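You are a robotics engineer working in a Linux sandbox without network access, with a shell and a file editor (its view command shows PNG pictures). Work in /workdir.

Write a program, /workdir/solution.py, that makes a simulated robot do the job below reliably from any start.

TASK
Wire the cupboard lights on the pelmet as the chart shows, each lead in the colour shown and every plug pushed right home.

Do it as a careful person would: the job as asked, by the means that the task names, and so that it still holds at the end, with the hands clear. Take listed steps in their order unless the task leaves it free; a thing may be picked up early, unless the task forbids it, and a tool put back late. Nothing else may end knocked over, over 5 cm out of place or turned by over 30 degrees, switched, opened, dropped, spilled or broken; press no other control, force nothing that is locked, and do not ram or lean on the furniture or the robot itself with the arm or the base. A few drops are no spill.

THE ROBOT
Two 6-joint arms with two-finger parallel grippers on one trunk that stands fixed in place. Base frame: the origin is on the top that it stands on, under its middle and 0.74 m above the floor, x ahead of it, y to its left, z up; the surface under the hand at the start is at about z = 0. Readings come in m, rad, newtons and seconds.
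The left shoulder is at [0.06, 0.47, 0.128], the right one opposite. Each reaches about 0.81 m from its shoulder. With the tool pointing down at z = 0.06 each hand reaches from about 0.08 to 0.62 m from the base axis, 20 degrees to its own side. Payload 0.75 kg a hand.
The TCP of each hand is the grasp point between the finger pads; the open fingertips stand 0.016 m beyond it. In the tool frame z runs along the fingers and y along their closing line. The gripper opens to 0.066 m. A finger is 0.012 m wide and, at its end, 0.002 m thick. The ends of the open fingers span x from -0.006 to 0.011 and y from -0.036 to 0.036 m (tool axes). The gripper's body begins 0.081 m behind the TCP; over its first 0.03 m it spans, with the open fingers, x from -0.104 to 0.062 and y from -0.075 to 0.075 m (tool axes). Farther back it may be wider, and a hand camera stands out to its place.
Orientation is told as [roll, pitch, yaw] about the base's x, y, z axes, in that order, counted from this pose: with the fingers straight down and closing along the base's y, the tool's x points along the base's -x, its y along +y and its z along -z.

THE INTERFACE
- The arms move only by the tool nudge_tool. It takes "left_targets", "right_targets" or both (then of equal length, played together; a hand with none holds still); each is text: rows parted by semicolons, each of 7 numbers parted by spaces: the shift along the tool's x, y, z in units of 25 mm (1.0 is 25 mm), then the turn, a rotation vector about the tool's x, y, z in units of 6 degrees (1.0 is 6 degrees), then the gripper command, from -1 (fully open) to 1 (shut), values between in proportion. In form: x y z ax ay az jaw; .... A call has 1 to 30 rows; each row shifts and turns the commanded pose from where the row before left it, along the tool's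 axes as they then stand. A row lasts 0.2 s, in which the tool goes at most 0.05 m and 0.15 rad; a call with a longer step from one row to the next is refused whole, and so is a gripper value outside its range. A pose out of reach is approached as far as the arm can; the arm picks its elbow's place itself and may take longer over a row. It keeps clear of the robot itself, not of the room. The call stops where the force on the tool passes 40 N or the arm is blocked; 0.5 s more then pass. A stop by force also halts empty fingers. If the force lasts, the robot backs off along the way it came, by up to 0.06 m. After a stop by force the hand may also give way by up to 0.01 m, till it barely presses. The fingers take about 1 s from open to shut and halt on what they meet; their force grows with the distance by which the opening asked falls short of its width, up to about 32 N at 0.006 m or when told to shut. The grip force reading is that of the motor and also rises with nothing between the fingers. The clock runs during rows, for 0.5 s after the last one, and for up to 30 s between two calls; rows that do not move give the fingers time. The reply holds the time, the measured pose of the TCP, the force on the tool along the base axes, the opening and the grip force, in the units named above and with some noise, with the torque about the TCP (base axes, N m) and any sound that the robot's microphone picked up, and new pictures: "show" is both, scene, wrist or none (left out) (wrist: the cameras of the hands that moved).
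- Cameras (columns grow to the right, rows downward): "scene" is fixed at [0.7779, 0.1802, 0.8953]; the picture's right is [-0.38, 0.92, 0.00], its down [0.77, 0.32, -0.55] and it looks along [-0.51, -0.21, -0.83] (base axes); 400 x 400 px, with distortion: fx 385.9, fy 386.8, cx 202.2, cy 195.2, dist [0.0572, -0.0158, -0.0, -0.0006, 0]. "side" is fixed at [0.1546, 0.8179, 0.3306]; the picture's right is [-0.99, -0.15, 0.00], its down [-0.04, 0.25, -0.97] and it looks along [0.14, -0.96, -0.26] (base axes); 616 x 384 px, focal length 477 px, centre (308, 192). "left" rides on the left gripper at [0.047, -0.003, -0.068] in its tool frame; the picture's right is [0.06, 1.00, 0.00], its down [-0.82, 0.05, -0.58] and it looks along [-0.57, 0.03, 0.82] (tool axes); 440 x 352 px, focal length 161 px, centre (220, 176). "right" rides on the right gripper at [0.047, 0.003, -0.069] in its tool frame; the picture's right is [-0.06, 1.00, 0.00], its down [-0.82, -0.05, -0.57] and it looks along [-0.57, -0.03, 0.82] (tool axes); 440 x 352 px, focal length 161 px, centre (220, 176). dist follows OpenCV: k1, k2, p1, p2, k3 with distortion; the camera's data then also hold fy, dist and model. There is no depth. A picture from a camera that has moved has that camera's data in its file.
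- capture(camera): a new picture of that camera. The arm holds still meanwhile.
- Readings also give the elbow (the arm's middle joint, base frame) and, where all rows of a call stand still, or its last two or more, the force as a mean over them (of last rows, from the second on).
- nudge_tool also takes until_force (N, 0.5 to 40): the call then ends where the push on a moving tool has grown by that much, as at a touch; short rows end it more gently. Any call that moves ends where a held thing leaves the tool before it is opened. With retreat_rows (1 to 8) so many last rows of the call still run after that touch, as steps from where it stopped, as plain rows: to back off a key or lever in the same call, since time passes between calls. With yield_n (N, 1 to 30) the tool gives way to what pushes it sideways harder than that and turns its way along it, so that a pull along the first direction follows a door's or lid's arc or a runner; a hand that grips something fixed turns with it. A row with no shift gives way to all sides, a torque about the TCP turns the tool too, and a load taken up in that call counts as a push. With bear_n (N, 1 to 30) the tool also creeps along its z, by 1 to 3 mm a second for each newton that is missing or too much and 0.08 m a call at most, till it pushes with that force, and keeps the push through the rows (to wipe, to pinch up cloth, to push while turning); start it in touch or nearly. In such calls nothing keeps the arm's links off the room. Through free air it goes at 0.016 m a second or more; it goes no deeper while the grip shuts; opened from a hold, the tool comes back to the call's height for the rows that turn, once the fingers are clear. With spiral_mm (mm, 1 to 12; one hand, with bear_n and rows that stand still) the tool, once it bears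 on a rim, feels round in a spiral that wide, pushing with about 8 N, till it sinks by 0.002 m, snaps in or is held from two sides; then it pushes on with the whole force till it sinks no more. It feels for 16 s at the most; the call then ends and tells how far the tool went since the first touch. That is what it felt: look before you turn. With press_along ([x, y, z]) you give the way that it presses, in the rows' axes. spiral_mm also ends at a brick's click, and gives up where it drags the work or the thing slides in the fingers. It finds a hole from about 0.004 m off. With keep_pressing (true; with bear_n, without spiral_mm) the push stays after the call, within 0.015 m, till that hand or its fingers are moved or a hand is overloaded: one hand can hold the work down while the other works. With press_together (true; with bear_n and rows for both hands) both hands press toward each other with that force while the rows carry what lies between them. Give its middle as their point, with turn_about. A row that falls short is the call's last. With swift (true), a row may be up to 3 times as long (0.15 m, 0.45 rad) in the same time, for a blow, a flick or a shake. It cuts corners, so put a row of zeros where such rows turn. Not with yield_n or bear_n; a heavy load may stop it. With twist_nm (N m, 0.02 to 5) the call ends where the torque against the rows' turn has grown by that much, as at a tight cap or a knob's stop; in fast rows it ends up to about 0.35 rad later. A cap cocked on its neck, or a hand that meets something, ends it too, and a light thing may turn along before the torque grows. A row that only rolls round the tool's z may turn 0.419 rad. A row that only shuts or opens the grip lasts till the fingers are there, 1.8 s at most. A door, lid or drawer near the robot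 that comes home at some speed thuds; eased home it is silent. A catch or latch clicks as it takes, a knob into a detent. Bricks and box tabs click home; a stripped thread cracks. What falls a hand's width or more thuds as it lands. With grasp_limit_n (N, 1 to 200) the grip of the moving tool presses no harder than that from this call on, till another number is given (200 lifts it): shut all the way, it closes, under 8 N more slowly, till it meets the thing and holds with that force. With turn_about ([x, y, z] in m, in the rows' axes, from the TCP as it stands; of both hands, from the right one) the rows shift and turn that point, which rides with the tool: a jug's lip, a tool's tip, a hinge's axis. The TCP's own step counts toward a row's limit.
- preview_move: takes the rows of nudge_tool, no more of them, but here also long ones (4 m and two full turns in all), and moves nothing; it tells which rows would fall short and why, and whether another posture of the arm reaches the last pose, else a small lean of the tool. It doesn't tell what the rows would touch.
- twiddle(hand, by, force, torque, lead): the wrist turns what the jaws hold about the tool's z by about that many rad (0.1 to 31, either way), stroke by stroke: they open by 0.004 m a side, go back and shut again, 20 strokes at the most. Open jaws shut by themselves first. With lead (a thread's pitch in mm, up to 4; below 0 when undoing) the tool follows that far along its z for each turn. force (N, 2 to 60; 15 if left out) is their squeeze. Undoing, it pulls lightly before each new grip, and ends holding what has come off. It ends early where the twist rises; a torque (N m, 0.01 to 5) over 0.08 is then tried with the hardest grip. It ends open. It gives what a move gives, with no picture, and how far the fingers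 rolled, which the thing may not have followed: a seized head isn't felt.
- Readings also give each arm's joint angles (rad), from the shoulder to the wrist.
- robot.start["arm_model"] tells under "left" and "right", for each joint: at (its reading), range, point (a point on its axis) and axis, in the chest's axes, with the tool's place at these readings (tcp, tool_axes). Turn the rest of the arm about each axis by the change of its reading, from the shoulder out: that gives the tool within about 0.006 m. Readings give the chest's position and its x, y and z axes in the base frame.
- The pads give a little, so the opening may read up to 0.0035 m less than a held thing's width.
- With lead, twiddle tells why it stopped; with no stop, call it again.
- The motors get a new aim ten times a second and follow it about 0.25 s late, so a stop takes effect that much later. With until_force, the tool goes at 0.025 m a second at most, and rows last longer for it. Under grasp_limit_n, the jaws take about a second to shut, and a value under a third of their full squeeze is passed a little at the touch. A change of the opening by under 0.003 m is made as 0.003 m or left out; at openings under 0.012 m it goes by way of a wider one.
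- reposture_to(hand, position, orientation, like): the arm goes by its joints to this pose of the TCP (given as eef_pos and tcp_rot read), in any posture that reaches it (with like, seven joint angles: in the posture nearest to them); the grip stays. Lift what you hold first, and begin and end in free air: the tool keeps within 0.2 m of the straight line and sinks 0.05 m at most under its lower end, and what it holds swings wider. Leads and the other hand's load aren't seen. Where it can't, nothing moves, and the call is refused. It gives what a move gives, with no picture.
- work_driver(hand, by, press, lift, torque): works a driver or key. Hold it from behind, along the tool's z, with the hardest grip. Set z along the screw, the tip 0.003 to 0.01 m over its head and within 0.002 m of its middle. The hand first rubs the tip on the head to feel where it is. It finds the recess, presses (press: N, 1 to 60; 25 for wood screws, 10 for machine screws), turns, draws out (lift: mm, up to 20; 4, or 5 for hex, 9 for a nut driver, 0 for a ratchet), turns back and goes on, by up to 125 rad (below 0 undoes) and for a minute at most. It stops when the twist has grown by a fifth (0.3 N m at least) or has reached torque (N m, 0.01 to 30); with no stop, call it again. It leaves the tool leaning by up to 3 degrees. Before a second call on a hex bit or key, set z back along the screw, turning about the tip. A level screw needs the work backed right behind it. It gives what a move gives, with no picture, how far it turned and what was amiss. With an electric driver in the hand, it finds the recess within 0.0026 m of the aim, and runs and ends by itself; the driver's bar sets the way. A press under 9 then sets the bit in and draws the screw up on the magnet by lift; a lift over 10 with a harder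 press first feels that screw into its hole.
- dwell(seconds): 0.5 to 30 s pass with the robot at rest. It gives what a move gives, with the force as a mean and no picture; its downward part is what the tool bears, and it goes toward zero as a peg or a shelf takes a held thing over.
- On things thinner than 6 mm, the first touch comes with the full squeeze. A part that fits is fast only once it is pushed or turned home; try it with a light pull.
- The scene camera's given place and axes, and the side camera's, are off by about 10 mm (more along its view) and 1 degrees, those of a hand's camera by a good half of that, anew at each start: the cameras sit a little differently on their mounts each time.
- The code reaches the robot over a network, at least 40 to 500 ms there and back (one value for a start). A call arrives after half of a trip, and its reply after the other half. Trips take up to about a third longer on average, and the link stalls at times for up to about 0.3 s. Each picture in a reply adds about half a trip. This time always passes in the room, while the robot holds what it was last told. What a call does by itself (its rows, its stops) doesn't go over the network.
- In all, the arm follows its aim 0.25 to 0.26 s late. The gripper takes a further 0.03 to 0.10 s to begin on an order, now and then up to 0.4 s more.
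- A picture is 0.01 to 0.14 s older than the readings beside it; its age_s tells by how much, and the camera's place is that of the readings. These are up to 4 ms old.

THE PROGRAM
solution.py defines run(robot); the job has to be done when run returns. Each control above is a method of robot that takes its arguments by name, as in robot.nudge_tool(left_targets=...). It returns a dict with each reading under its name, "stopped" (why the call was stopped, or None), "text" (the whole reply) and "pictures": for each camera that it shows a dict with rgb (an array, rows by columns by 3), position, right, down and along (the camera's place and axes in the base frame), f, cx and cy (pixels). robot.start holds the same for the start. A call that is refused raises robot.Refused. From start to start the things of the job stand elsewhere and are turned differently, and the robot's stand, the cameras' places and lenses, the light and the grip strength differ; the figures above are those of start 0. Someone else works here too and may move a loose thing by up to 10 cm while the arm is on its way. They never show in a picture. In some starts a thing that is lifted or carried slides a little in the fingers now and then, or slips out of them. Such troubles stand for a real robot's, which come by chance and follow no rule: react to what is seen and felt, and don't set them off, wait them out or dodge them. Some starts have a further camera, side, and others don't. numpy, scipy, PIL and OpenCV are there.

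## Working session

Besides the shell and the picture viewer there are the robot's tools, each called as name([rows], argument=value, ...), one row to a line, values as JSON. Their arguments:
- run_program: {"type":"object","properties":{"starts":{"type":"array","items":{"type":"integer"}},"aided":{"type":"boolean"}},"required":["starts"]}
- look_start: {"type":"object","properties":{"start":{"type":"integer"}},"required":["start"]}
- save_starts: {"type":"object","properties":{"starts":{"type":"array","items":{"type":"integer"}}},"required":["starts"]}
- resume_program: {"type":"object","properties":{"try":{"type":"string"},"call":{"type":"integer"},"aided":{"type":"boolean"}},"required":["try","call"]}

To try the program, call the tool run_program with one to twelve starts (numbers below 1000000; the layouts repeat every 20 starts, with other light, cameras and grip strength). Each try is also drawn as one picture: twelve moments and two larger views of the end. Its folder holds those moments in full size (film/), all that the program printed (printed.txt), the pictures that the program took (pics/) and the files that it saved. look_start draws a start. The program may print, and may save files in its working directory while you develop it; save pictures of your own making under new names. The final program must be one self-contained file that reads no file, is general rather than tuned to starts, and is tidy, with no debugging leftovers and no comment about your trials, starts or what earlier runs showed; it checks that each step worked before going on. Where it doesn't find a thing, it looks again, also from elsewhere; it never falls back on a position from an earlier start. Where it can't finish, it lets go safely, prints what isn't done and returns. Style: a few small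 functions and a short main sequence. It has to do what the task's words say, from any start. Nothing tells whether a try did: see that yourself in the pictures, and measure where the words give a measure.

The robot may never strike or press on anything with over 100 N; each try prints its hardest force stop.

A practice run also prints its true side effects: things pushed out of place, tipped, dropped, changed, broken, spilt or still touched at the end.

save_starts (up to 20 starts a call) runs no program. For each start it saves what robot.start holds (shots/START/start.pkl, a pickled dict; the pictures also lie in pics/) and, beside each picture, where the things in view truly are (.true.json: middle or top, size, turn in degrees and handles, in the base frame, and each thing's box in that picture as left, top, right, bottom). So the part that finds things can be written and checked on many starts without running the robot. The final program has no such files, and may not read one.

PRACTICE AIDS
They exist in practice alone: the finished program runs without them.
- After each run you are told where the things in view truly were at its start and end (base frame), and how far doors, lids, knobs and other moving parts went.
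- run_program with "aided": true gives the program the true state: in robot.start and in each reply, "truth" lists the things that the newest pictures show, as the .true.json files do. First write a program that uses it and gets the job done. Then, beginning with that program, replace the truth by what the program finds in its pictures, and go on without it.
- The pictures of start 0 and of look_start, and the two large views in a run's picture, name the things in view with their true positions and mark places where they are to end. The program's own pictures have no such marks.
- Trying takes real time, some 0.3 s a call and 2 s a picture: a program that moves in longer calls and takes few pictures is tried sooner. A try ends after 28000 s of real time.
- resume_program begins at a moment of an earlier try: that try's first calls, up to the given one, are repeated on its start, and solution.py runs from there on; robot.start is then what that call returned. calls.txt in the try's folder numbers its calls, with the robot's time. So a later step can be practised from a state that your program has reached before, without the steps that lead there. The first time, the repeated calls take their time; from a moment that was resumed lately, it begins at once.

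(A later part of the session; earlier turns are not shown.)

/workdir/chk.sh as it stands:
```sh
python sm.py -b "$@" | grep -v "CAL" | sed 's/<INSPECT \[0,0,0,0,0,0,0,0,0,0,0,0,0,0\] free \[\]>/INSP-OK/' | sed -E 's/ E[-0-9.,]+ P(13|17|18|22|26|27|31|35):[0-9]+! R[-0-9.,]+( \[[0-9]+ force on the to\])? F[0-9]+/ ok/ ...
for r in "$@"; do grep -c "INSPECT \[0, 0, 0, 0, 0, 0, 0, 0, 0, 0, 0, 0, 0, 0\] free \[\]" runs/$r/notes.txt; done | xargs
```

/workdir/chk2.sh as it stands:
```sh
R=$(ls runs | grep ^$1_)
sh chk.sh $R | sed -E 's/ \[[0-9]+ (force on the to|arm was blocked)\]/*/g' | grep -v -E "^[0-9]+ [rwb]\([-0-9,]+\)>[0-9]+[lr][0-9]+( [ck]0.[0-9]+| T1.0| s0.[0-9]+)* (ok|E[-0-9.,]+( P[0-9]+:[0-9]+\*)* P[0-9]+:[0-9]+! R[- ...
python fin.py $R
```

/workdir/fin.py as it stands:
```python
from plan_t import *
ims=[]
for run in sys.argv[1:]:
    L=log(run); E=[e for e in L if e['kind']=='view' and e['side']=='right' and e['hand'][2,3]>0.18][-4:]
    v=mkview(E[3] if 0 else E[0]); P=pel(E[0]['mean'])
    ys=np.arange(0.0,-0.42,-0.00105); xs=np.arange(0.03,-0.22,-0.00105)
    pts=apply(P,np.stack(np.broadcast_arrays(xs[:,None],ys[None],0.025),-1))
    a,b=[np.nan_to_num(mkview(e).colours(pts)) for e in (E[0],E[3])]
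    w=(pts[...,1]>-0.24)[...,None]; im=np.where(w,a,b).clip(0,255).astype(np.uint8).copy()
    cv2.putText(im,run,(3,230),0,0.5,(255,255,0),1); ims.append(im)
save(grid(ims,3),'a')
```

run_program(starts=[133,153,173,159,179,199,148,122,129,125,127,136])

```text
start 133: the program ran to its end; ended at 1585 s after 697 calls; force stops 15, the hardest at 48 N; side effects: none; picture: runs/029_start133/film.png
truly, at the start (base frame, m): red lead middle [0.26, 0.395, 0.003]; red plug middle [0.373, 0.355, 0.007], turned -123.0 degrees; red plug middle [0.343, 0.309, 0.007], turned -122.0 degrees; blue lead middle [0.299, 0.265, 0.003]; blue plug middle [0.417, 0.296, 0.007], turned -86.0 degrees; blue plug middle [0.417, 0.239, 0.007], turned -89.0 degrees; red lead middle [0.305, 0.137, 0.003]; red plug middle [0.418, 0.173, 0.007], turned -86.0 degrees; red plug middle [0.422, 0.118, 0.007], turned -86.0 degrees; white lead middle [0.281, 0.019, 0.003]; white plug middle [0.402, 0.016, 0.007], turned -105.0 degrees; white plug middle [0.388, -0.038, 0.007], turned -105.0 degrees; white lead middle [0.222, -0.075, 0.003]; white plug middle [0.343, -0.082, 0.007], turned -107.0 degrees; white plug middle [0.326, -0.136, 0.007], turned -107.0 degrees; blue lead middle [0.21, -0.223, 0.003]
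truly, at the end (base frame, m): red lead middle [0.337, 0.275, 0.016]; red plug middle [0.452, 0.314, 0.033], turned -90.0 degrees; red plug middle [0.452, 0.248, 0.034], turned -90.0 degrees; blue lead middle [0.337, 0.108, 0.017]; blue plug middle [0.454, 0.146, 0.034], turned -90.0 degrees; blue plug middle [0.454, 0.083, 0.034], turned -90.0 degrees; red lead middle [0.348, 0.102, 0.016]; red plug middle [0.452, 0.212, 0.034], turned -90.0 degrees; red plug middle [0.452, -0.004, 0.034], turned -90.0 degrees; white lead middle [0.338, 0.007, 0.015]; white plug middle [0.454, 0.047, 0.034], turned -90.0 degrees; white plug middle [0.454, -0.04, 0.034], turned -90.0 degrees; white lead middle [0.338, -0.116, 0.016]; white plug middle [0.454, -0.076, 0.034], turned -90.0 degrees; white plug middle [0.454, -0.163, 0.034], turned -90.0 degrees; blue lead middle [0.338, -0.241, 0.016]
calls 697 robot s 1584 real s 2284

start 153: the program ran to its end; ended at 1303 s after 648 calls; force stops 13, the hardest at 47 N; side effects: none; picture: runs/029_start153/film.png
truly, at the start (base frame, m): red lead middle [0.26, 0.395, 0.003]; red plug middle [0.373, 0.356, 0.007], turned -123.0 degrees; red plug middle [0.342, 0.309, 0.007], turned -122.0 degrees; blue lead middle [0.299, 0.265, 0.003]; blue plug middle [0.417, 0.296, 0.007], turned -86.0 degrees; blue plug middle [0.417, 0.24, 0.007], turned -89.0 degrees; red lead middle [0.305, 0.137, 0.003]; red plug middle [0.418, 0.174, 0.007], turned -86.0 degrees; red plug middle [0.422, 0.118, 0.007], turned -86.0 degrees; white lead middle [0.281, 0.019, 0.003]; white plug middle [0.402, 0.016, 0.007], turned -105.0 degrees; white plug middle [0.388, -0.038, 0.007], turned -105.0 degrees; white lead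 middle [0.222, -0.075, 0.003]; white plug middle [0.343, -0.082, 0.007], turned -107.0 degrees; white plug middle [0.327, -0.136, 0.007], turned -107.0 degrees; blue lead middle [0.21, -0.222, 0.003]
truly, at the end (base frame, m): red lead middle [0.337, 0.275, 0.015]; red plug middle [0.451, 0.314, 0.033], turned -90.0 degrees; red plug middle [0.451, 0.248, 0.034], turned -90.0 degrees; blue lead middle [0.337, 0.108, 0.017]; blue plug middle [0.454, 0.146, 0.034], turned -90.0 degrees; blue plug middle [0.454, 0.083, 0.034], turned -90.0 degrees; red lead middle [0.348, 0.102, 0.017]; red plug middle [0.452, 0.212, 0.034], turned -90.0 degrees; red plug middle [0.452, -0.004, 0.034], turned -90.0 degrees; white lead middle [0.338, 0.007, 0.015]; white plug middle [0.454, 0.047, 0.034], turned -90.0 degrees; white plug middle [0.454, -0.04, 0.034], turned -90.0 degrees; white lead middle [0.338, -0.115, 0.016]; white plug middle [0.454, -0.076, 0.034], turned -90.0 degrees; white plug middle [0.454, -0.163, 0.034], turned -90.0 degrees; blue lead middle [0.337, -0.24, 0.017]
calls 648 robot s 1303 real s 1924

start 173: the program ran to its end; ended at 1394 s after 642 calls; force stops 12, the hardest at 51 N; side effects: none; picture: runs/029_start173/film.png
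truly, at the start (base frame, m): red lead middle [0.26, 0.395, 0.003]; red plug middle [0.373, 0.356, 0.007], turned -123.0 degrees; red plug middle [0.342, 0.309, 0.007], turned -122.0 degrees; blue lead middle [0.299, 0.265, 0.003]; blue plug middle [0.417, 0.296, 0.007], turned -86.0 degrees; blue plug middle [0.417, 0.24, 0.007], turned -89.0 degrees; red lead middle [0.305, 0.137, 0.003]; red plug middle [0.418, 0.174, 0.007], turned -86.0 degrees; red plug middle [0.422, 0.118, 0.007], turned -86.0 degrees; white lead middle [0.281, 0.019, 0.003]; white plug middle [0.402, 0.016, 0.007], turned -105.0 degrees; white plug middle [0.388, -0.038, 0.007], turned -105.0 degrees; white lead middle [0.222, -0.075, 0.003]; white plug middle [0.343, -0.082, 0.007], turned -107.0 degrees; white plug middle [0.327, -0.136, 0.007], turned -107.0 degrees; blue lead middle [0.21, -0.222, 0.003]
truly, at the end (base frame, m): red lead middle [0.337, 0.275, 0.015]; red plug middle [0.451, 0.314, 0.033], turned -90.0 degrees; red plug middle [0.451, 0.248, 0.034], turned -90.0 degrees; blue lead middle [0.337, 0.108, 0.017]; blue plug middle [0.454, 0.146, 0.034], turned -90.0 degrees; blue plug middle [0.454, 0.083, 0.034], turned -90.0 degrees; red lead middle [0.348, 0.103, 0.016]; red plug middle [0.452, 0.212, 0.034], turned -90.0 degrees; red plug middle [0.452, -0.004, 0.034], turned -90.0 degrees; white lead middle [0.338, 0.007, 0.016]; white plug middle [0.454, 0.047, 0.034], turned -90.0 degrees; white plug middle [0.454, -0.04, 0.034], turned -90.0 degrees; white lead middle [0.338, -0.117, 0.016]; white plug middle [0.454, -0.076, 0.034], turned -90.0 degrees; white plug middle [0.454, -0.163, 0.034], turned -90.0 degrees; blue lead middle [0.337, -0.23, 0.017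]
calls 642 robot s 1394 real s 2034

start 159: the program ran to its end; ended at 1530 s after 711 calls; force stops 18, the hardest at 41 N; side effects: none; picture: runs/029_start159/film.png
truly, at the start (base frame, m): red lead middle [0.114, 0.221, 0.004]; red plug middle [0.214, 0.287, 0.007], turned -70.0 degrees; red plug middle [0.232, 0.234, 0.007], turned -70.0 degrees; blue lead middle [0.194, 0.21, 0.003]; blue plug middle [0.304, 0.262, 0.007], turned -78.0 degrees; blue plug middle [0.316, 0.207, 0.007], turned -78.0 degrees; red lead middle [0.167, 0.122, 0.003]; red plug middle [0.287, 0.155, 0.007], turned -83.0 degrees; red plug middle [0.278, 0.099, 0.007], turned -84.0 degrees; white lead middle [0.158, 0.047, 0.003]; white plug middle [0.273, 0.036, 0.007], turned -111.0 degrees; white plug middle [0.266, -0.017, 0.007], turned -111.0 degrees; white lead middle [0.117, -0.126, 0.003]; white plug middle [0.23, -0.081, 0.007], turned -81.0 degrees; white plug middle [0.238, -0.136, 0.007], turned -81.0 degrees; blue lead middle [0.099, -0.241, 0.004]
truly, at the end (base frame, m): red lead middle [0.239, 0.28, 0.017]; red plug middle [0.352, 0.314, 0.034], turned -90.0 degrees; red plug middle [0.352, 0.248, 0.034], turned -90.0 degrees; blue lead middle [0.238, 0.118, 0.015]; blue plug middle [0.354, 0.146, 0.034], turned -90.0 degrees; blue plug middle [0.354, 0.083, 0.034], turned -90.0 degrees; red lead middle [0.248, 0.106, 0.016]; red plug middle [0.352, 0.212, 0.034], turned -90.0 degrees; red plug middle [0.352, -0.004, 0.034], turned -90.0 degrees; white lead middle [0.238, 0.007, 0.016]; white plug middle [0.354, 0.047, 0.034], turned -90.0 degrees; white plug middle [0.354, -0.04, 0.034], turned -90.0 degrees; white lead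 middle [0.238, -0.124, 0.016]; white plug middle [0.354, -0.076, 0.034], turned -90.0 degrees; white plug middle [0.354, -0.163, 0.034], turned -90.0 degrees; blue lead middle [0.237, -0.234, 0.015]
calls 709 robot s 1530 real s 2239

start 179: the program ran to its end; ended at 1559 s after 742 calls; force stops 8, the hardest at 40 N; side effects: none; picture: runs/029_start179/film.png
truly, at the start (base frame, m): red lead middle [0.114, 0.221, 0.004]; red plug middle [0.214, 0.287, 0.007], turned -70.0 degrees; red plug middle [0.232, 0.234, 0.007], turned -70.0 degrees; blue lead middle [0.194, 0.21, 0.003]; blue plug middle [0.304, 0.262, 0.007], turned -78.0 degrees; blue plug middle [0.316, 0.207, 0.007], turned -78.0 degrees; red lead middle [0.167, 0.122, 0.003]; red plug middle [0.287, 0.155, 0.007], turned -83.0 degrees; red plug middle [0.278, 0.099, 0.007], turned -84.0 degrees; white lead middle [0.158, 0.047, 0.003]; white plug middle [0.273, 0.036, 0.007], turned -111.0 degrees; white plug middle [0.266, -0.017, 0.007], turned -111.0 degrees; white lead middle [0.117, -0.126, 0.003]; white plug middle [0.23, -0.081, 0.007], turned -81.0 degrees; white plug middle [0.238, -0.136, 0.007], turned -81.0 degrees; blue lead middle [0.099, -0.241, 0.004]
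truly, at the end (base frame, m): red lead middle [0.239, 0.28, 0.017]; red plug middle [0.352, 0.314, 0.034], turned -90.0 degrees; red plug middle [0.352, 0.248, 0.034], turned -90.0 degrees; blue lead middle [0.238, 0.12, 0.015]; blue plug middle [0.354, 0.146, 0.034], turned -90.0 degrees; blue plug middle [0.354, 0.083, 0.034], turned -90.0 degrees; red lead middle [0.248, 0.104, 0.015]; red plug middle [0.352, 0.212, 0.034], turned -90.0 degrees; red plug middle [0.352, -0.004, 0.034], turned -90.0 degrees; white lead middle [0.238, 0.007, 0.016]; white plug middle [0.354, 0.047, 0.034], turned -90.0 degrees; white plug middle [0.354, -0.04, 0.034], turned -90.0 degrees; white lead middle [0.238, -0.123, 0.016]; white plug middle [0.354, -0.076, 0.034], turned -90.0 degrees; white plug middle [0.354, -0.163, 0.034], turned -90.0 degrees; blue lead middle [0.237, -0.231, 0.015]
calls 740 robot s 1558 real s 2330

start 199: the program ran to its end; ended at 1340 s after 714 calls; force stops 8, the hardest at 42 N; side effects: none; picture: runs/029_start199/film.png
truly, at the start (base frame, m): red lead middle [0.114, 0.221, 0.004]; red plug middle [0.214, 0.287, 0.007], turned -70.0 degrees; red plug middle [0.232, 0.234, 0.007], turned -70.0 degrees; blue lead middle [0.194, 0.21, 0.003]; blue plug middle [0.304, 0.261, 0.007], turned -78.0 degrees; blue plug middle [0.316, 0.207, 0.007], turned -78.0 degrees; red lead middle [0.167, 0.122, 0.003]; red plug middle [0.287, 0.155, 0.007], turned -83.0 degrees; red plug middle [0.278, 0.099, 0.007], turned -84.0 degrees; white lead middle [0.158, 0.047, 0.003]; white plug middle [0.273, 0.036, 0.007], turned -111.0 degrees; white plug middle [0.266, -0.017, 0.007], turned -111.0 degrees; white lead middle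 [0.117, -0.126, 0.003]; white plug middle [0.23, -0.081, 0.007], turned -81.0 degrees; white plug middle [0.238, -0.136, 0.007], turned -81.0 degrees; blue lead middle [0.099, -0.241, 0.004]
truly, at the end (base frame, m): red lead middle [0.239, 0.28, 0.017]; red plug middle [0.352, 0.314, 0.034], turned -90.0 degrees; red plug middle [0.352, 0.248, 0.034], turned -90.0 degrees; blue lead middle [0.238, 0.117, 0.016]; blue plug middle [0.354, 0.146, 0.034], turned -90.0 degrees; blue plug middle [0.354, 0.083, 0.034], turned -90.0 degrees; red lead middle [0.248, 0.105, 0.015]; red plug middle [0.352, 0.212, 0.034], turned -90.0 degrees; red plug middle [0.352, -0.004, 0.034], turned -90.0 degrees; white lead middle [0.238, 0.007, 0.016]; white plug middle [0.354, 0.047, 0.034], turned -90.0 degrees; white plug middle [0.354, -0.04, 0.034], turned -90.0 degrees; white lead middle [0.238, -0.124, 0.016]; white plug middle [0.354, -0.076, 0.034], turned -90.0 degrees; white plug middle [0.354, -0.163, 0.034], turned -90.0 degrees; blue lead middle [0.237, -0.231, 0.015]
calls 712 robot s 1340 real s 2078

start 148: the program ran to its end; ended at 1299 s after 652 calls; force stops 14, the hardest at 42 N; side effects: none; picture: runs/029_start148/film.png
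truly, at the start (base frame, m): red lead middle [0.193, 0.296, 0.003]; red plug middle [0.311, 0.313, 0.007], turned -96.0 degrees; red plug middle [0.306, 0.257, 0.007], turned -96.0 degrees; blue lead middle [0.162, 0.095, 0.003]; blue plug middle [0.278, 0.121, 0.007], turned -90.0 degrees; blue plug middle [0.282, 0.063, 0.007], turned -90.0 degrees; red lead middle [0.238, 0.043, 0.003]; red plug middle [0.343, 0.087, 0.007], turned -88.0 degrees; red plug middle [0.362, 0.032, 0.007], turned -81.0 degrees; white lead middle [0.233, -0.058, 0.003]; white plug middle [0.359, -0.048, 0.007], turned -93.0 degrees; white plug middle [0.339, -0.101, 0.007], turned -97.0 degrees; white lead middle [0.237, -0.145, 0.003]; white plug middle [0.353, -0.151, 0.007], turned -107.0 degrees; white plug middle [0.346, -0.207, 0.007], turned -110.0 degrees; blue lead middle [0.205, -0.267, 0.003]
truly, at the end (base frame, m): red lead middle [0.287, 0.229, 0.016]; red plug middle [0.402, 0.264, 0.034], turned -90.0 degrees; red plug middle [0.401, 0.198, 0.033], turned -90.0 degrees; blue lead middle [0.288, 0.074, 0.015]; blue plug middle [0.404, 0.096, 0.034], turned -90.0 degrees; blue plug middle [0.404, 0.033, 0.034], turned -90.0 degrees; red lead middle [0.298, 0.055, 0.017]; red plug middle [0.402, 0.162, 0.034], turned -90.0 degrees; red plug middle [0.402, -0.054, 0.034], turned -90.0 degrees; white lead middle [0.288, -0.043, 0.015]; white plug middle [0.404, -0.003, 0.034], turned -90.0 degrees; white plug middle [0.404, -0.09, 0.034], turned -90.0 degrees; white lead middle [0.288, -0.166, 0.015]; white plug middle [0.404, -0.126, 0.034], turned -90.0 degrees; white plug middle [0.404, -0.213, 0.034], turned -90.0 degrees; blue lead middle [0.288, -0.276, 0.015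]
calls 652 robot s 1299 real s 1955

start 122: the program ran to its end; ended at 1103 s after 571 calls; force stops 11, the hardest at 40 N; side effects: none; picture: runs/029_start122/film.png
truly, at the start (base frame, m): red lead middle [0.277, 0.446, 0.003]; red plug middle [0.396, 0.444, 0.007], turned -105.0 degrees; red plug middle [0.382, 0.39, 0.007], turned -105.0 degrees; blue lead middle [0.178, 0.233, 0.003]; blue plug middle [0.299, 0.225, 0.007], turned -108.0 degrees; blue plug middle [0.282, 0.171, 0.007], turned -108.0 degrees; red lead middle [0.284, 0.197, 0.004]; red plug middle [0.401, 0.201, 0.007], turned -100.0 degrees; red plug middle [0.391, 0.145, 0.007], turned -100.0 degrees; white lead middle [0.259, 0.011, 0.003]; white plug middle [0.365, 0.07, 0.007], turned -74.0 degrees; white plug middle [0.38, 0.016, 0.007], turned -74.0 degrees; white lead middle [0.299, -0.101, 0.003]; white plug middle [0.411, -0.056, 0.007], turned -84.0 degrees; white plug middle [0.417, -0.112, 0.007], turned -84.0 degrees; blue lead middle [0.203, -0.129, 0.003]
truly, at the end (base frame, m): red lead middle [0.337, 0.326, 0.016]; red plug middle [0.451, 0.364, 0.034], turned -90.0 degrees; red plug middle [0.452, 0.298, 0.034], turned -90.0 degrees; blue lead middle [0.338, 0.159, 0.016]; blue plug middle [0.454, 0.196, 0.034], turned -90.0 degrees; blue plug middle [0.454, 0.133, 0.034], turned -90.0 degrees; red lead middle [0.378, 0.148, 0.043]; red plug middle [0.451, 0.262, 0.034], turned -90.0 degrees; red plug middle [0.452, 0.046, 0.034], turned -90.0 degrees; white lead middle [0.338, 0.05, 0.016]; white plug middle [0.454, 0.097, 0.034], turned -90.0 degrees; white plug middle [0.454, 0.01, 0.034], turned -90.0 degrees; white lead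 middle [0.34, -0.076, 0.015]; white plug middle [0.454, -0.026, 0.034], turned -90.0 degrees; white plug middle [0.454, -0.113, 0.034], turned -90.0 degrees; blue lead middle [0.339, -0.168, 0.015]
calls 571 robot s 1103 real s 1767

start 129: the program ran to its end; ended at 1176 s after 578 calls; force stops 7, the hardest at 40 N; side effects: none; picture: runs/029_start129/film.png
truly, at the start (base frame, m): red lead middle [0.272, 0.421, 0.003]; red plug middle [0.39, 0.403, 0.007], turned -112.0 degrees; red plug middle [0.368, 0.351, 0.007], turned -112.0 degrees; blue lead middle [0.221, 0.185, 0.003]; blue plug middle [0.314, 0.262, 0.007], turned -62.0 degrees; blue plug middle [0.34, 0.212, 0.007], turned -62.0 degrees; red lead middle [0.216, 0.073, 0.003]; red plug middle [0.335, 0.059, 0.007], turned -112.0 degrees; red plug middle [0.314, 0.006, 0.007], turned -111.0 degrees; white lead middle [0.281, -0.01, 0.003]; white plug middle [0.401, 0.009, 0.007], turned -95.0 degrees; white plug middle [0.397, -0.047, 0.007], turned -94.0 degrees; white lead middle [0.246, -0.135, 0.003]; white plug middle [0.358, -0.091, 0.007], turned -82.0 degrees; white plug middle [0.367, -0.146, 0.007], turned -85.0 degrees; blue lead middle [0.294, -0.164, 0.003]
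truly, at the end (base frame, m): red lead middle [0.337, 0.275, 0.016]; red plug middle [0.452, 0.314, 0.034], turned -90.0 degrees; red plug middle [0.452, 0.248, 0.034], turned -90.0 degrees; blue lead middle [0.338, 0.116, 0.014]; blue plug middle [0.454, 0.146, 0.034], turned -90.0 degrees; blue plug middle [0.454, 0.083, 0.034], turned -90.0 degrees; red lead middle [0.347, 0.104, 0.018]; red plug middle [0.452, 0.212, 0.034], turned -90.0 degrees; red plug middle [0.452, -0.004, 0.034], turned -90.0 degrees; white lead middle [0.338, 0.01, 0.016]; white plug middle [0.454, 0.047, 0.034], turned -90.0 degrees; white plug middle [0.454, -0.04, 0.034], turned -90.0 degrees; white lead middle [0.34, -0.135, 0.017]; white plug middle [0.454, -0.076, 0.034], turned -90.0 degrees; white plug middle [0.454, -0.163, 0.034], turned -90.0 degrees; blue lead middle [0.338, -0.221, 0.015]
calls 578 robot s 1175 real s 1759

start 125: the program ran to its end; ended at 1283 s after 585 calls; force stops 12, the hardest at 40 N; side effects: none; picture: runs/029_start125/film.png
truly, at the start (base frame, m): red lead middle [0.13, 0.319, 0.003]; red plug middle [0.241, 0.361, 0.007], turned -83.0 degrees; red plug middle [0.248, 0.306, 0.007], turned -83.0 degrees; blue lead middle [0.131, 0.233, 0.003]; blue plug middle [0.25, 0.255, 0.007], turned -93.0 degrees; blue plug middle [0.247, 0.199, 0.007], turned -93.0 degrees; red lead middle [0.122, 0.136, 0.003]; red plug middle [0.241, 0.136, 0.007], turned -103.0 degrees; red plug middle [0.228, 0.082, 0.007], turned -103.0 degrees; white lead middle [0.19, 0.009, 0.003]; white plug middle [0.31, 0.029, 0.007], turned -94.0 degrees; white plug middle [0.306, -0.027, 0.007], turned -94.0 degrees; white lead middle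 [0.172, -0.079, 0.003]; white plug middle [0.292, -0.068, 0.007], turned -98.0 degrees; white plug middle [0.284, -0.124, 0.007], turned -98.0 degrees; blue lead middle [0.052, -0.162, 0.003]
truly, at the end (base frame, m): red lead middle [0.238, 0.275, 0.016]; red plug middle [0.352, 0.314, 0.034], turned -90.0 degrees; red plug middle [0.352, 0.248, 0.034], turned -90.0 degrees; blue lead middle [0.237, 0.109, 0.017]; blue plug middle [0.354, 0.146, 0.034], turned -90.0 degrees; blue plug middle [0.354, 0.083, 0.034], turned -90.0 degrees; red lead middle [0.248, 0.103, 0.017]; red plug middle [0.352, 0.212, 0.034], turned -90.0 degrees; red plug middle [0.352, -0.004, 0.034], turned -90.0 degrees; white lead middle [0.238, 0.007, 0.015]; white plug middle [0.354, 0.047, 0.034], turned -90.0 degrees; white plug middle [0.354, -0.04, 0.034], turned -90.0 degrees; white lead middle [0.238, -0.124, 0.016]; white plug middle [0.354, -0.076, 0.034], turned -90.0 degrees; white plug middle [0.354, -0.163, 0.034], turned -90.0 degrees; blue lead middle [0.238, -0.225, 0.015]
calls 585 robot s 1283 real s 1803

start 127: the program ran to its end; ended at 1139 s after 608 calls; force stops 8, the hardest at 40 N; side effects: none; picture: runs/029_start127/film.png
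truly, at the start (base frame, m): red lead middle [0.247, 0.308, 0.003]; red plug middle [0.342, 0.38, 0.007], turned -66.0 degrees; red plug middle [0.364, 0.329, 0.007], turned -66.0 degrees; blue lead middle [0.263, 0.155, 0.003]; blue plug middle [0.356, 0.231, 0.007], turned -66.0 degrees; blue plug middle [0.383, 0.182, 0.007], turned -64.0 degrees; red lead middle [0.224, 0.104, 0.004]; red plug middle [0.343, 0.115, 0.007], turned -98.0 degrees; red plug middle [0.335, 0.059, 0.007], turned -98.0 degrees; white lead middle [0.299, -0.044, 0.003]; white plug middle [0.408, 0.008, 0.007], turned -78.0 degrees; white plug middle [0.42, -0.046, 0.007], turned -78.0 degrees; white lead middle [0.298, -0.161, 0.003]; white plug middle [0.401, -0.097, 0.007], turned -71.0 degrees; white plug middle [0.418, -0.15, 0.007], turned -73.0 degrees; blue lead middle [0.285, -0.223, 0.003]
truly, at the end (base frame, m): red lead middle [0.338, 0.275, 0.016]; red plug middle [0.452, 0.314, 0.034], turned -90.0 degrees; red plug middle [0.452, 0.248, 0.034], turned -90.0 degrees; blue lead middle [0.338, 0.108, 0.016]; blue plug middle [0.454, 0.146, 0.034], turned -90.0 degrees; blue plug middle [0.454, 0.083, 0.034], turned -90.0 degrees; red lead middle [0.348, 0.102, 0.016]; red plug middle [0.452, 0.212, 0.034], turned -90.0 degrees; red plug middle [0.452, -0.004, 0.034], turned -90.0 degrees; white lead middle [0.338, 0.005, 0.015]; white plug middle [0.454, 0.047, 0.034], turned -90.0 degrees; white plug middle [0.454, -0.04, 0.034], turned -90.0 degrees; white lead middle [0.34, -0.136, 0.015]; white plug middle [0.454, -0.076, 0.034], turned -90.0 degrees; white plug middle [0.454, -0.163, 0.034], turned -90.0 degrees; blue lead middle [0.338, -0.224, 0.015]
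calls 608 robot s 1139 real s 1725

start 136: the program ran to its end; ended at 1286 s after 575 calls; force stops 11, the hardest at 40 N; side effects: none; picture: runs/029_start136/film.png
truly, at the start (base frame, m): red lead middle [0.28, 0.334, 0.003]; red plug middle [0.393, 0.371, 0.007], turned -85.0 degrees; red plug middle [0.398, 0.316, 0.007], turned -85.0 degrees; blue lead middle [0.236, 0.237, 0.003]; blue plug middle [0.355, 0.265, 0.007], turned -90.0 degrees; blue plug middle [0.355, 0.209, 0.007], turned -90.0 degrees; red lead middle [0.234, 0.088, 0.003]; red plug middle [0.347, 0.127, 0.007], turned -84.0 degrees; red plug middle [0.351, 0.072, 0.007], turned -87.0 degrees; white lead middle [0.248, 0.019, 0.004]; white plug middle [0.368, 0.017, 0.007], turned -103.0 degrees; white plug middle [0.356, -0.037, 0.007], turned -106.0 degrees; white lead middle [0.292, -0.073, 0.003]; white plug middle [0.412, -0.089, 0.007], turned -111.0 degrees; white plug middle [0.392, -0.142, 0.007], turned -111.0 degrees; blue lead middle [0.167, -0.175, 0.003]
truly, at the end (base frame, m): red lead middle [0.337, 0.275, 0.016]; red plug middle [0.452, 0.314, 0.034], turned -90.0 degrees; red plug middle [0.452, 0.248, 0.034], turned -90.0 degrees; blue lead middle [0.338, 0.108, 0.017]; blue plug middle [0.454, 0.146, 0.034], turned -90.0 degrees; blue plug middle [0.454, 0.083, 0.034], turned -90.0 degrees; red lead middle [0.348, 0.102, 0.017]; red plug middle [0.452, 0.212, 0.034], turned -90.0 degrees; red plug middle [0.452, -0.004, 0.034], turned -90.0 degrees; white lead middle [0.338, 0.006, 0.015]; white plug middle [0.454, 0.047, 0.034], turned -90.0 degrees; white plug middle [0.454, -0.04, 0.034], turned -90.0 degrees; white lead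 middle [0.338, -0.116, 0.016]; white plug middle [0.454, -0.076, 0.034], turned -90.0 degrees; white plug middle [0.454, -0.163, 0.034], turned -90.0 degrees; blue lead middle [0.338, -0.235, 0.015]
calls 575 robot s 1286 real s 1772
```

```bash
cd /workdir && cp -r src src_029 && sh chk2.sh 029; for r in runs/029_*; do grep -h "SETBACK stopped" $r/notes.txt | grep -E "limit at (4[5-9]|5)|changed by" | cut -c1-100 | sed "s|^|${r#runs/029_} |"; done
```

```text
== 029_start122
366 w(426,-116,6)>10r0 H1.09:3,-1,0,-0° ok
509 b(333,215,36)>3l0 k1.22 ok INSP-OK
== 029_start125
119 w(289,-122,-6)>10r0 E0.5,2,-1 P7:1 E0.7,0,-1 P7:1 E1.9,0,-1 P17:9* P26:14! R1.0,-0.3,-0.7* F15
== 029_start127
266 r(344,56,-6)>6r5 c0.63 w12.6 k0.55 <280 tow 282,65,281,89,15> w1.8*
== 029_start129
== 029_start133
476 w(275,-285,-6)>9r0 c0.60*
502 w(278,-286,-6)>9r0 c0.54*
562 w(278,-282,0)>9r0 c0.38 w1.5 [571 wrong thing] [571 isn't there]
584 w(305,-265,48)>9r0 c0.53 k0.81 <598 tow 249,-330,214,-311,15> w2.7
618 w(208,-299,54)>9r0 E-0.7,4,-1 P7:-0 E0.4,2,2 P7:0 ok INSP-OK
== 029_start136
== 029_start148
48 w(364,-44,0)>5r0 L1,2,4 ok
408 w(246,-289,-12)>9r0 c0.42 <422 tow 187,-276,186,-252,16> w1.7
517 b(376,-276,6)>12r0 L4,2,6 L1,1,6 L1,1,6 [526 fingers' way] <533 tow 331,-282,330,-310,15> w2.0
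588 b(335,-311,0)>12r0 ok* INSP-OK
== 029_start153
123 r(421,116,6)>6l10 L1,-3,2 ok
487 w(276,-285,-6)>9r0 c0.57*
511 w(276,-286,-6)>9r0 c0.63 <526 tow 227,-280,226,-252,15> w1.3
583 w(241,-239,78)>9r0 k1.01 ok INSP-OK
== 029_start159
363 r(279,174,-6)>1l0 c0.58 w13.3 k0.78 <377 tow 173,193,131,184,20> w1.4
433 b(179,-268,24)>12r0 E3.0,-0,-1 P26:10* P31:10* P35:10* P38:10* P33:10 E3.1,-0,-1 P26:11* P31:11 [472 force on t
524 w(203,-295,-36)>9r0 c0.43 <538 tow 148,-266,135,-232,20> w2.0
559 w(174,-369,-18)>13r0 [564 row 1 steps far] [567 the cable can't]
579 w(173,-369,-18)>13r0 [584 row 1 steps far] [587 the cable can't]
643 w(181,-364,-78)>13r0 H0.94:1,-0,0,5° ok INSP-OK
== 029_start173
85 w(389,-45,-18)>7r0 E1.4,2,-1 P7:2 E0.6,3,0 P7:1 ok
321 r(376,351,12)>0l0 E2.6,0,-0 P13:4 ok
368 b(325,-240,6)>12r0 E2.1,1,-2 P13:2 ok
518 w(275,-287,-12)>9r0 c0.41*
== 029_start179
82 w(269,-20,-12)>7r0 E1.9,3,0 P13:2 E0.8,3,2 P7:1 ok
379 r(276,177,0)>1l0 c0.56 k0.79 <394 tow 170,196,130,182,15> w1.5
415 r(181,155,-54)>1l0 s0.43 k1.20 ok
518 w(208,-297,-36)>9r0 c0.46 <532 tow 147,-265,136,-230,19> w1.5
553 w(175,-369,-18)>13r0 [558 row 1 steps far] [561 the cable can't]
573 w(175,-369,-18)>13r0 [578 row 1 steps far] [581 the cable can't]
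626 w(181,-365,-78)>13r0 L3,7,4 L1,2,3 L1,3,2 [641 fingers' way] <648 tow 169,-295,130,-276,15> L0,2,3 w2.5
== 029_start199
83 w(269,-20,-12)>7r0 E2.0,1,-1 P13:2 E-0.2,3,1 P7:-0 ok
380 r(278,181,6)>1l0 c0.57 k0.82 <395 tow 172,198,130,184,17> w1.6
522 w(206,-299,-36)>9r0 c0.57 <536 tow 144,-265,136,-229,15> w1.8
557 w(175,-369,-18)>13r0 [562 row 1 steps far] [565 the cable can't]
577 w(174,-369,-18)>13r0 [582 row 1 steps far] [585 the cable can't]
597 w(156,-230,0)>9r0 c0.25 k1.04 E4.3,2,0 P13:4 ok
641 w(181,-365,-78)>13r0 L2,3,2 H1.09:2,-0,-0,5° ok INSP-OK
1 1 1 1 1 1 1 1 1 1 1 1
start127 288 SETBACK stopped in row 4 (right hand): the force on the tool changed by as much as was asked; th
start133 490 SETBACK stopped in row 4 (right hand): the force on the tool passed its limit at 48 N (the readi
start133 514 SETBACK stopped in row 4 (right hand): the force on the tool passed its limit at 47 N (the readi
start153 499 SETBACK stopped in row 5 (right hand): the force on the tool passed its limit at 47 N (the readi
start173 530 SETBACK stopped in row 5 (right hand): the force on the tool passed its limit at 51 N (the readi
```

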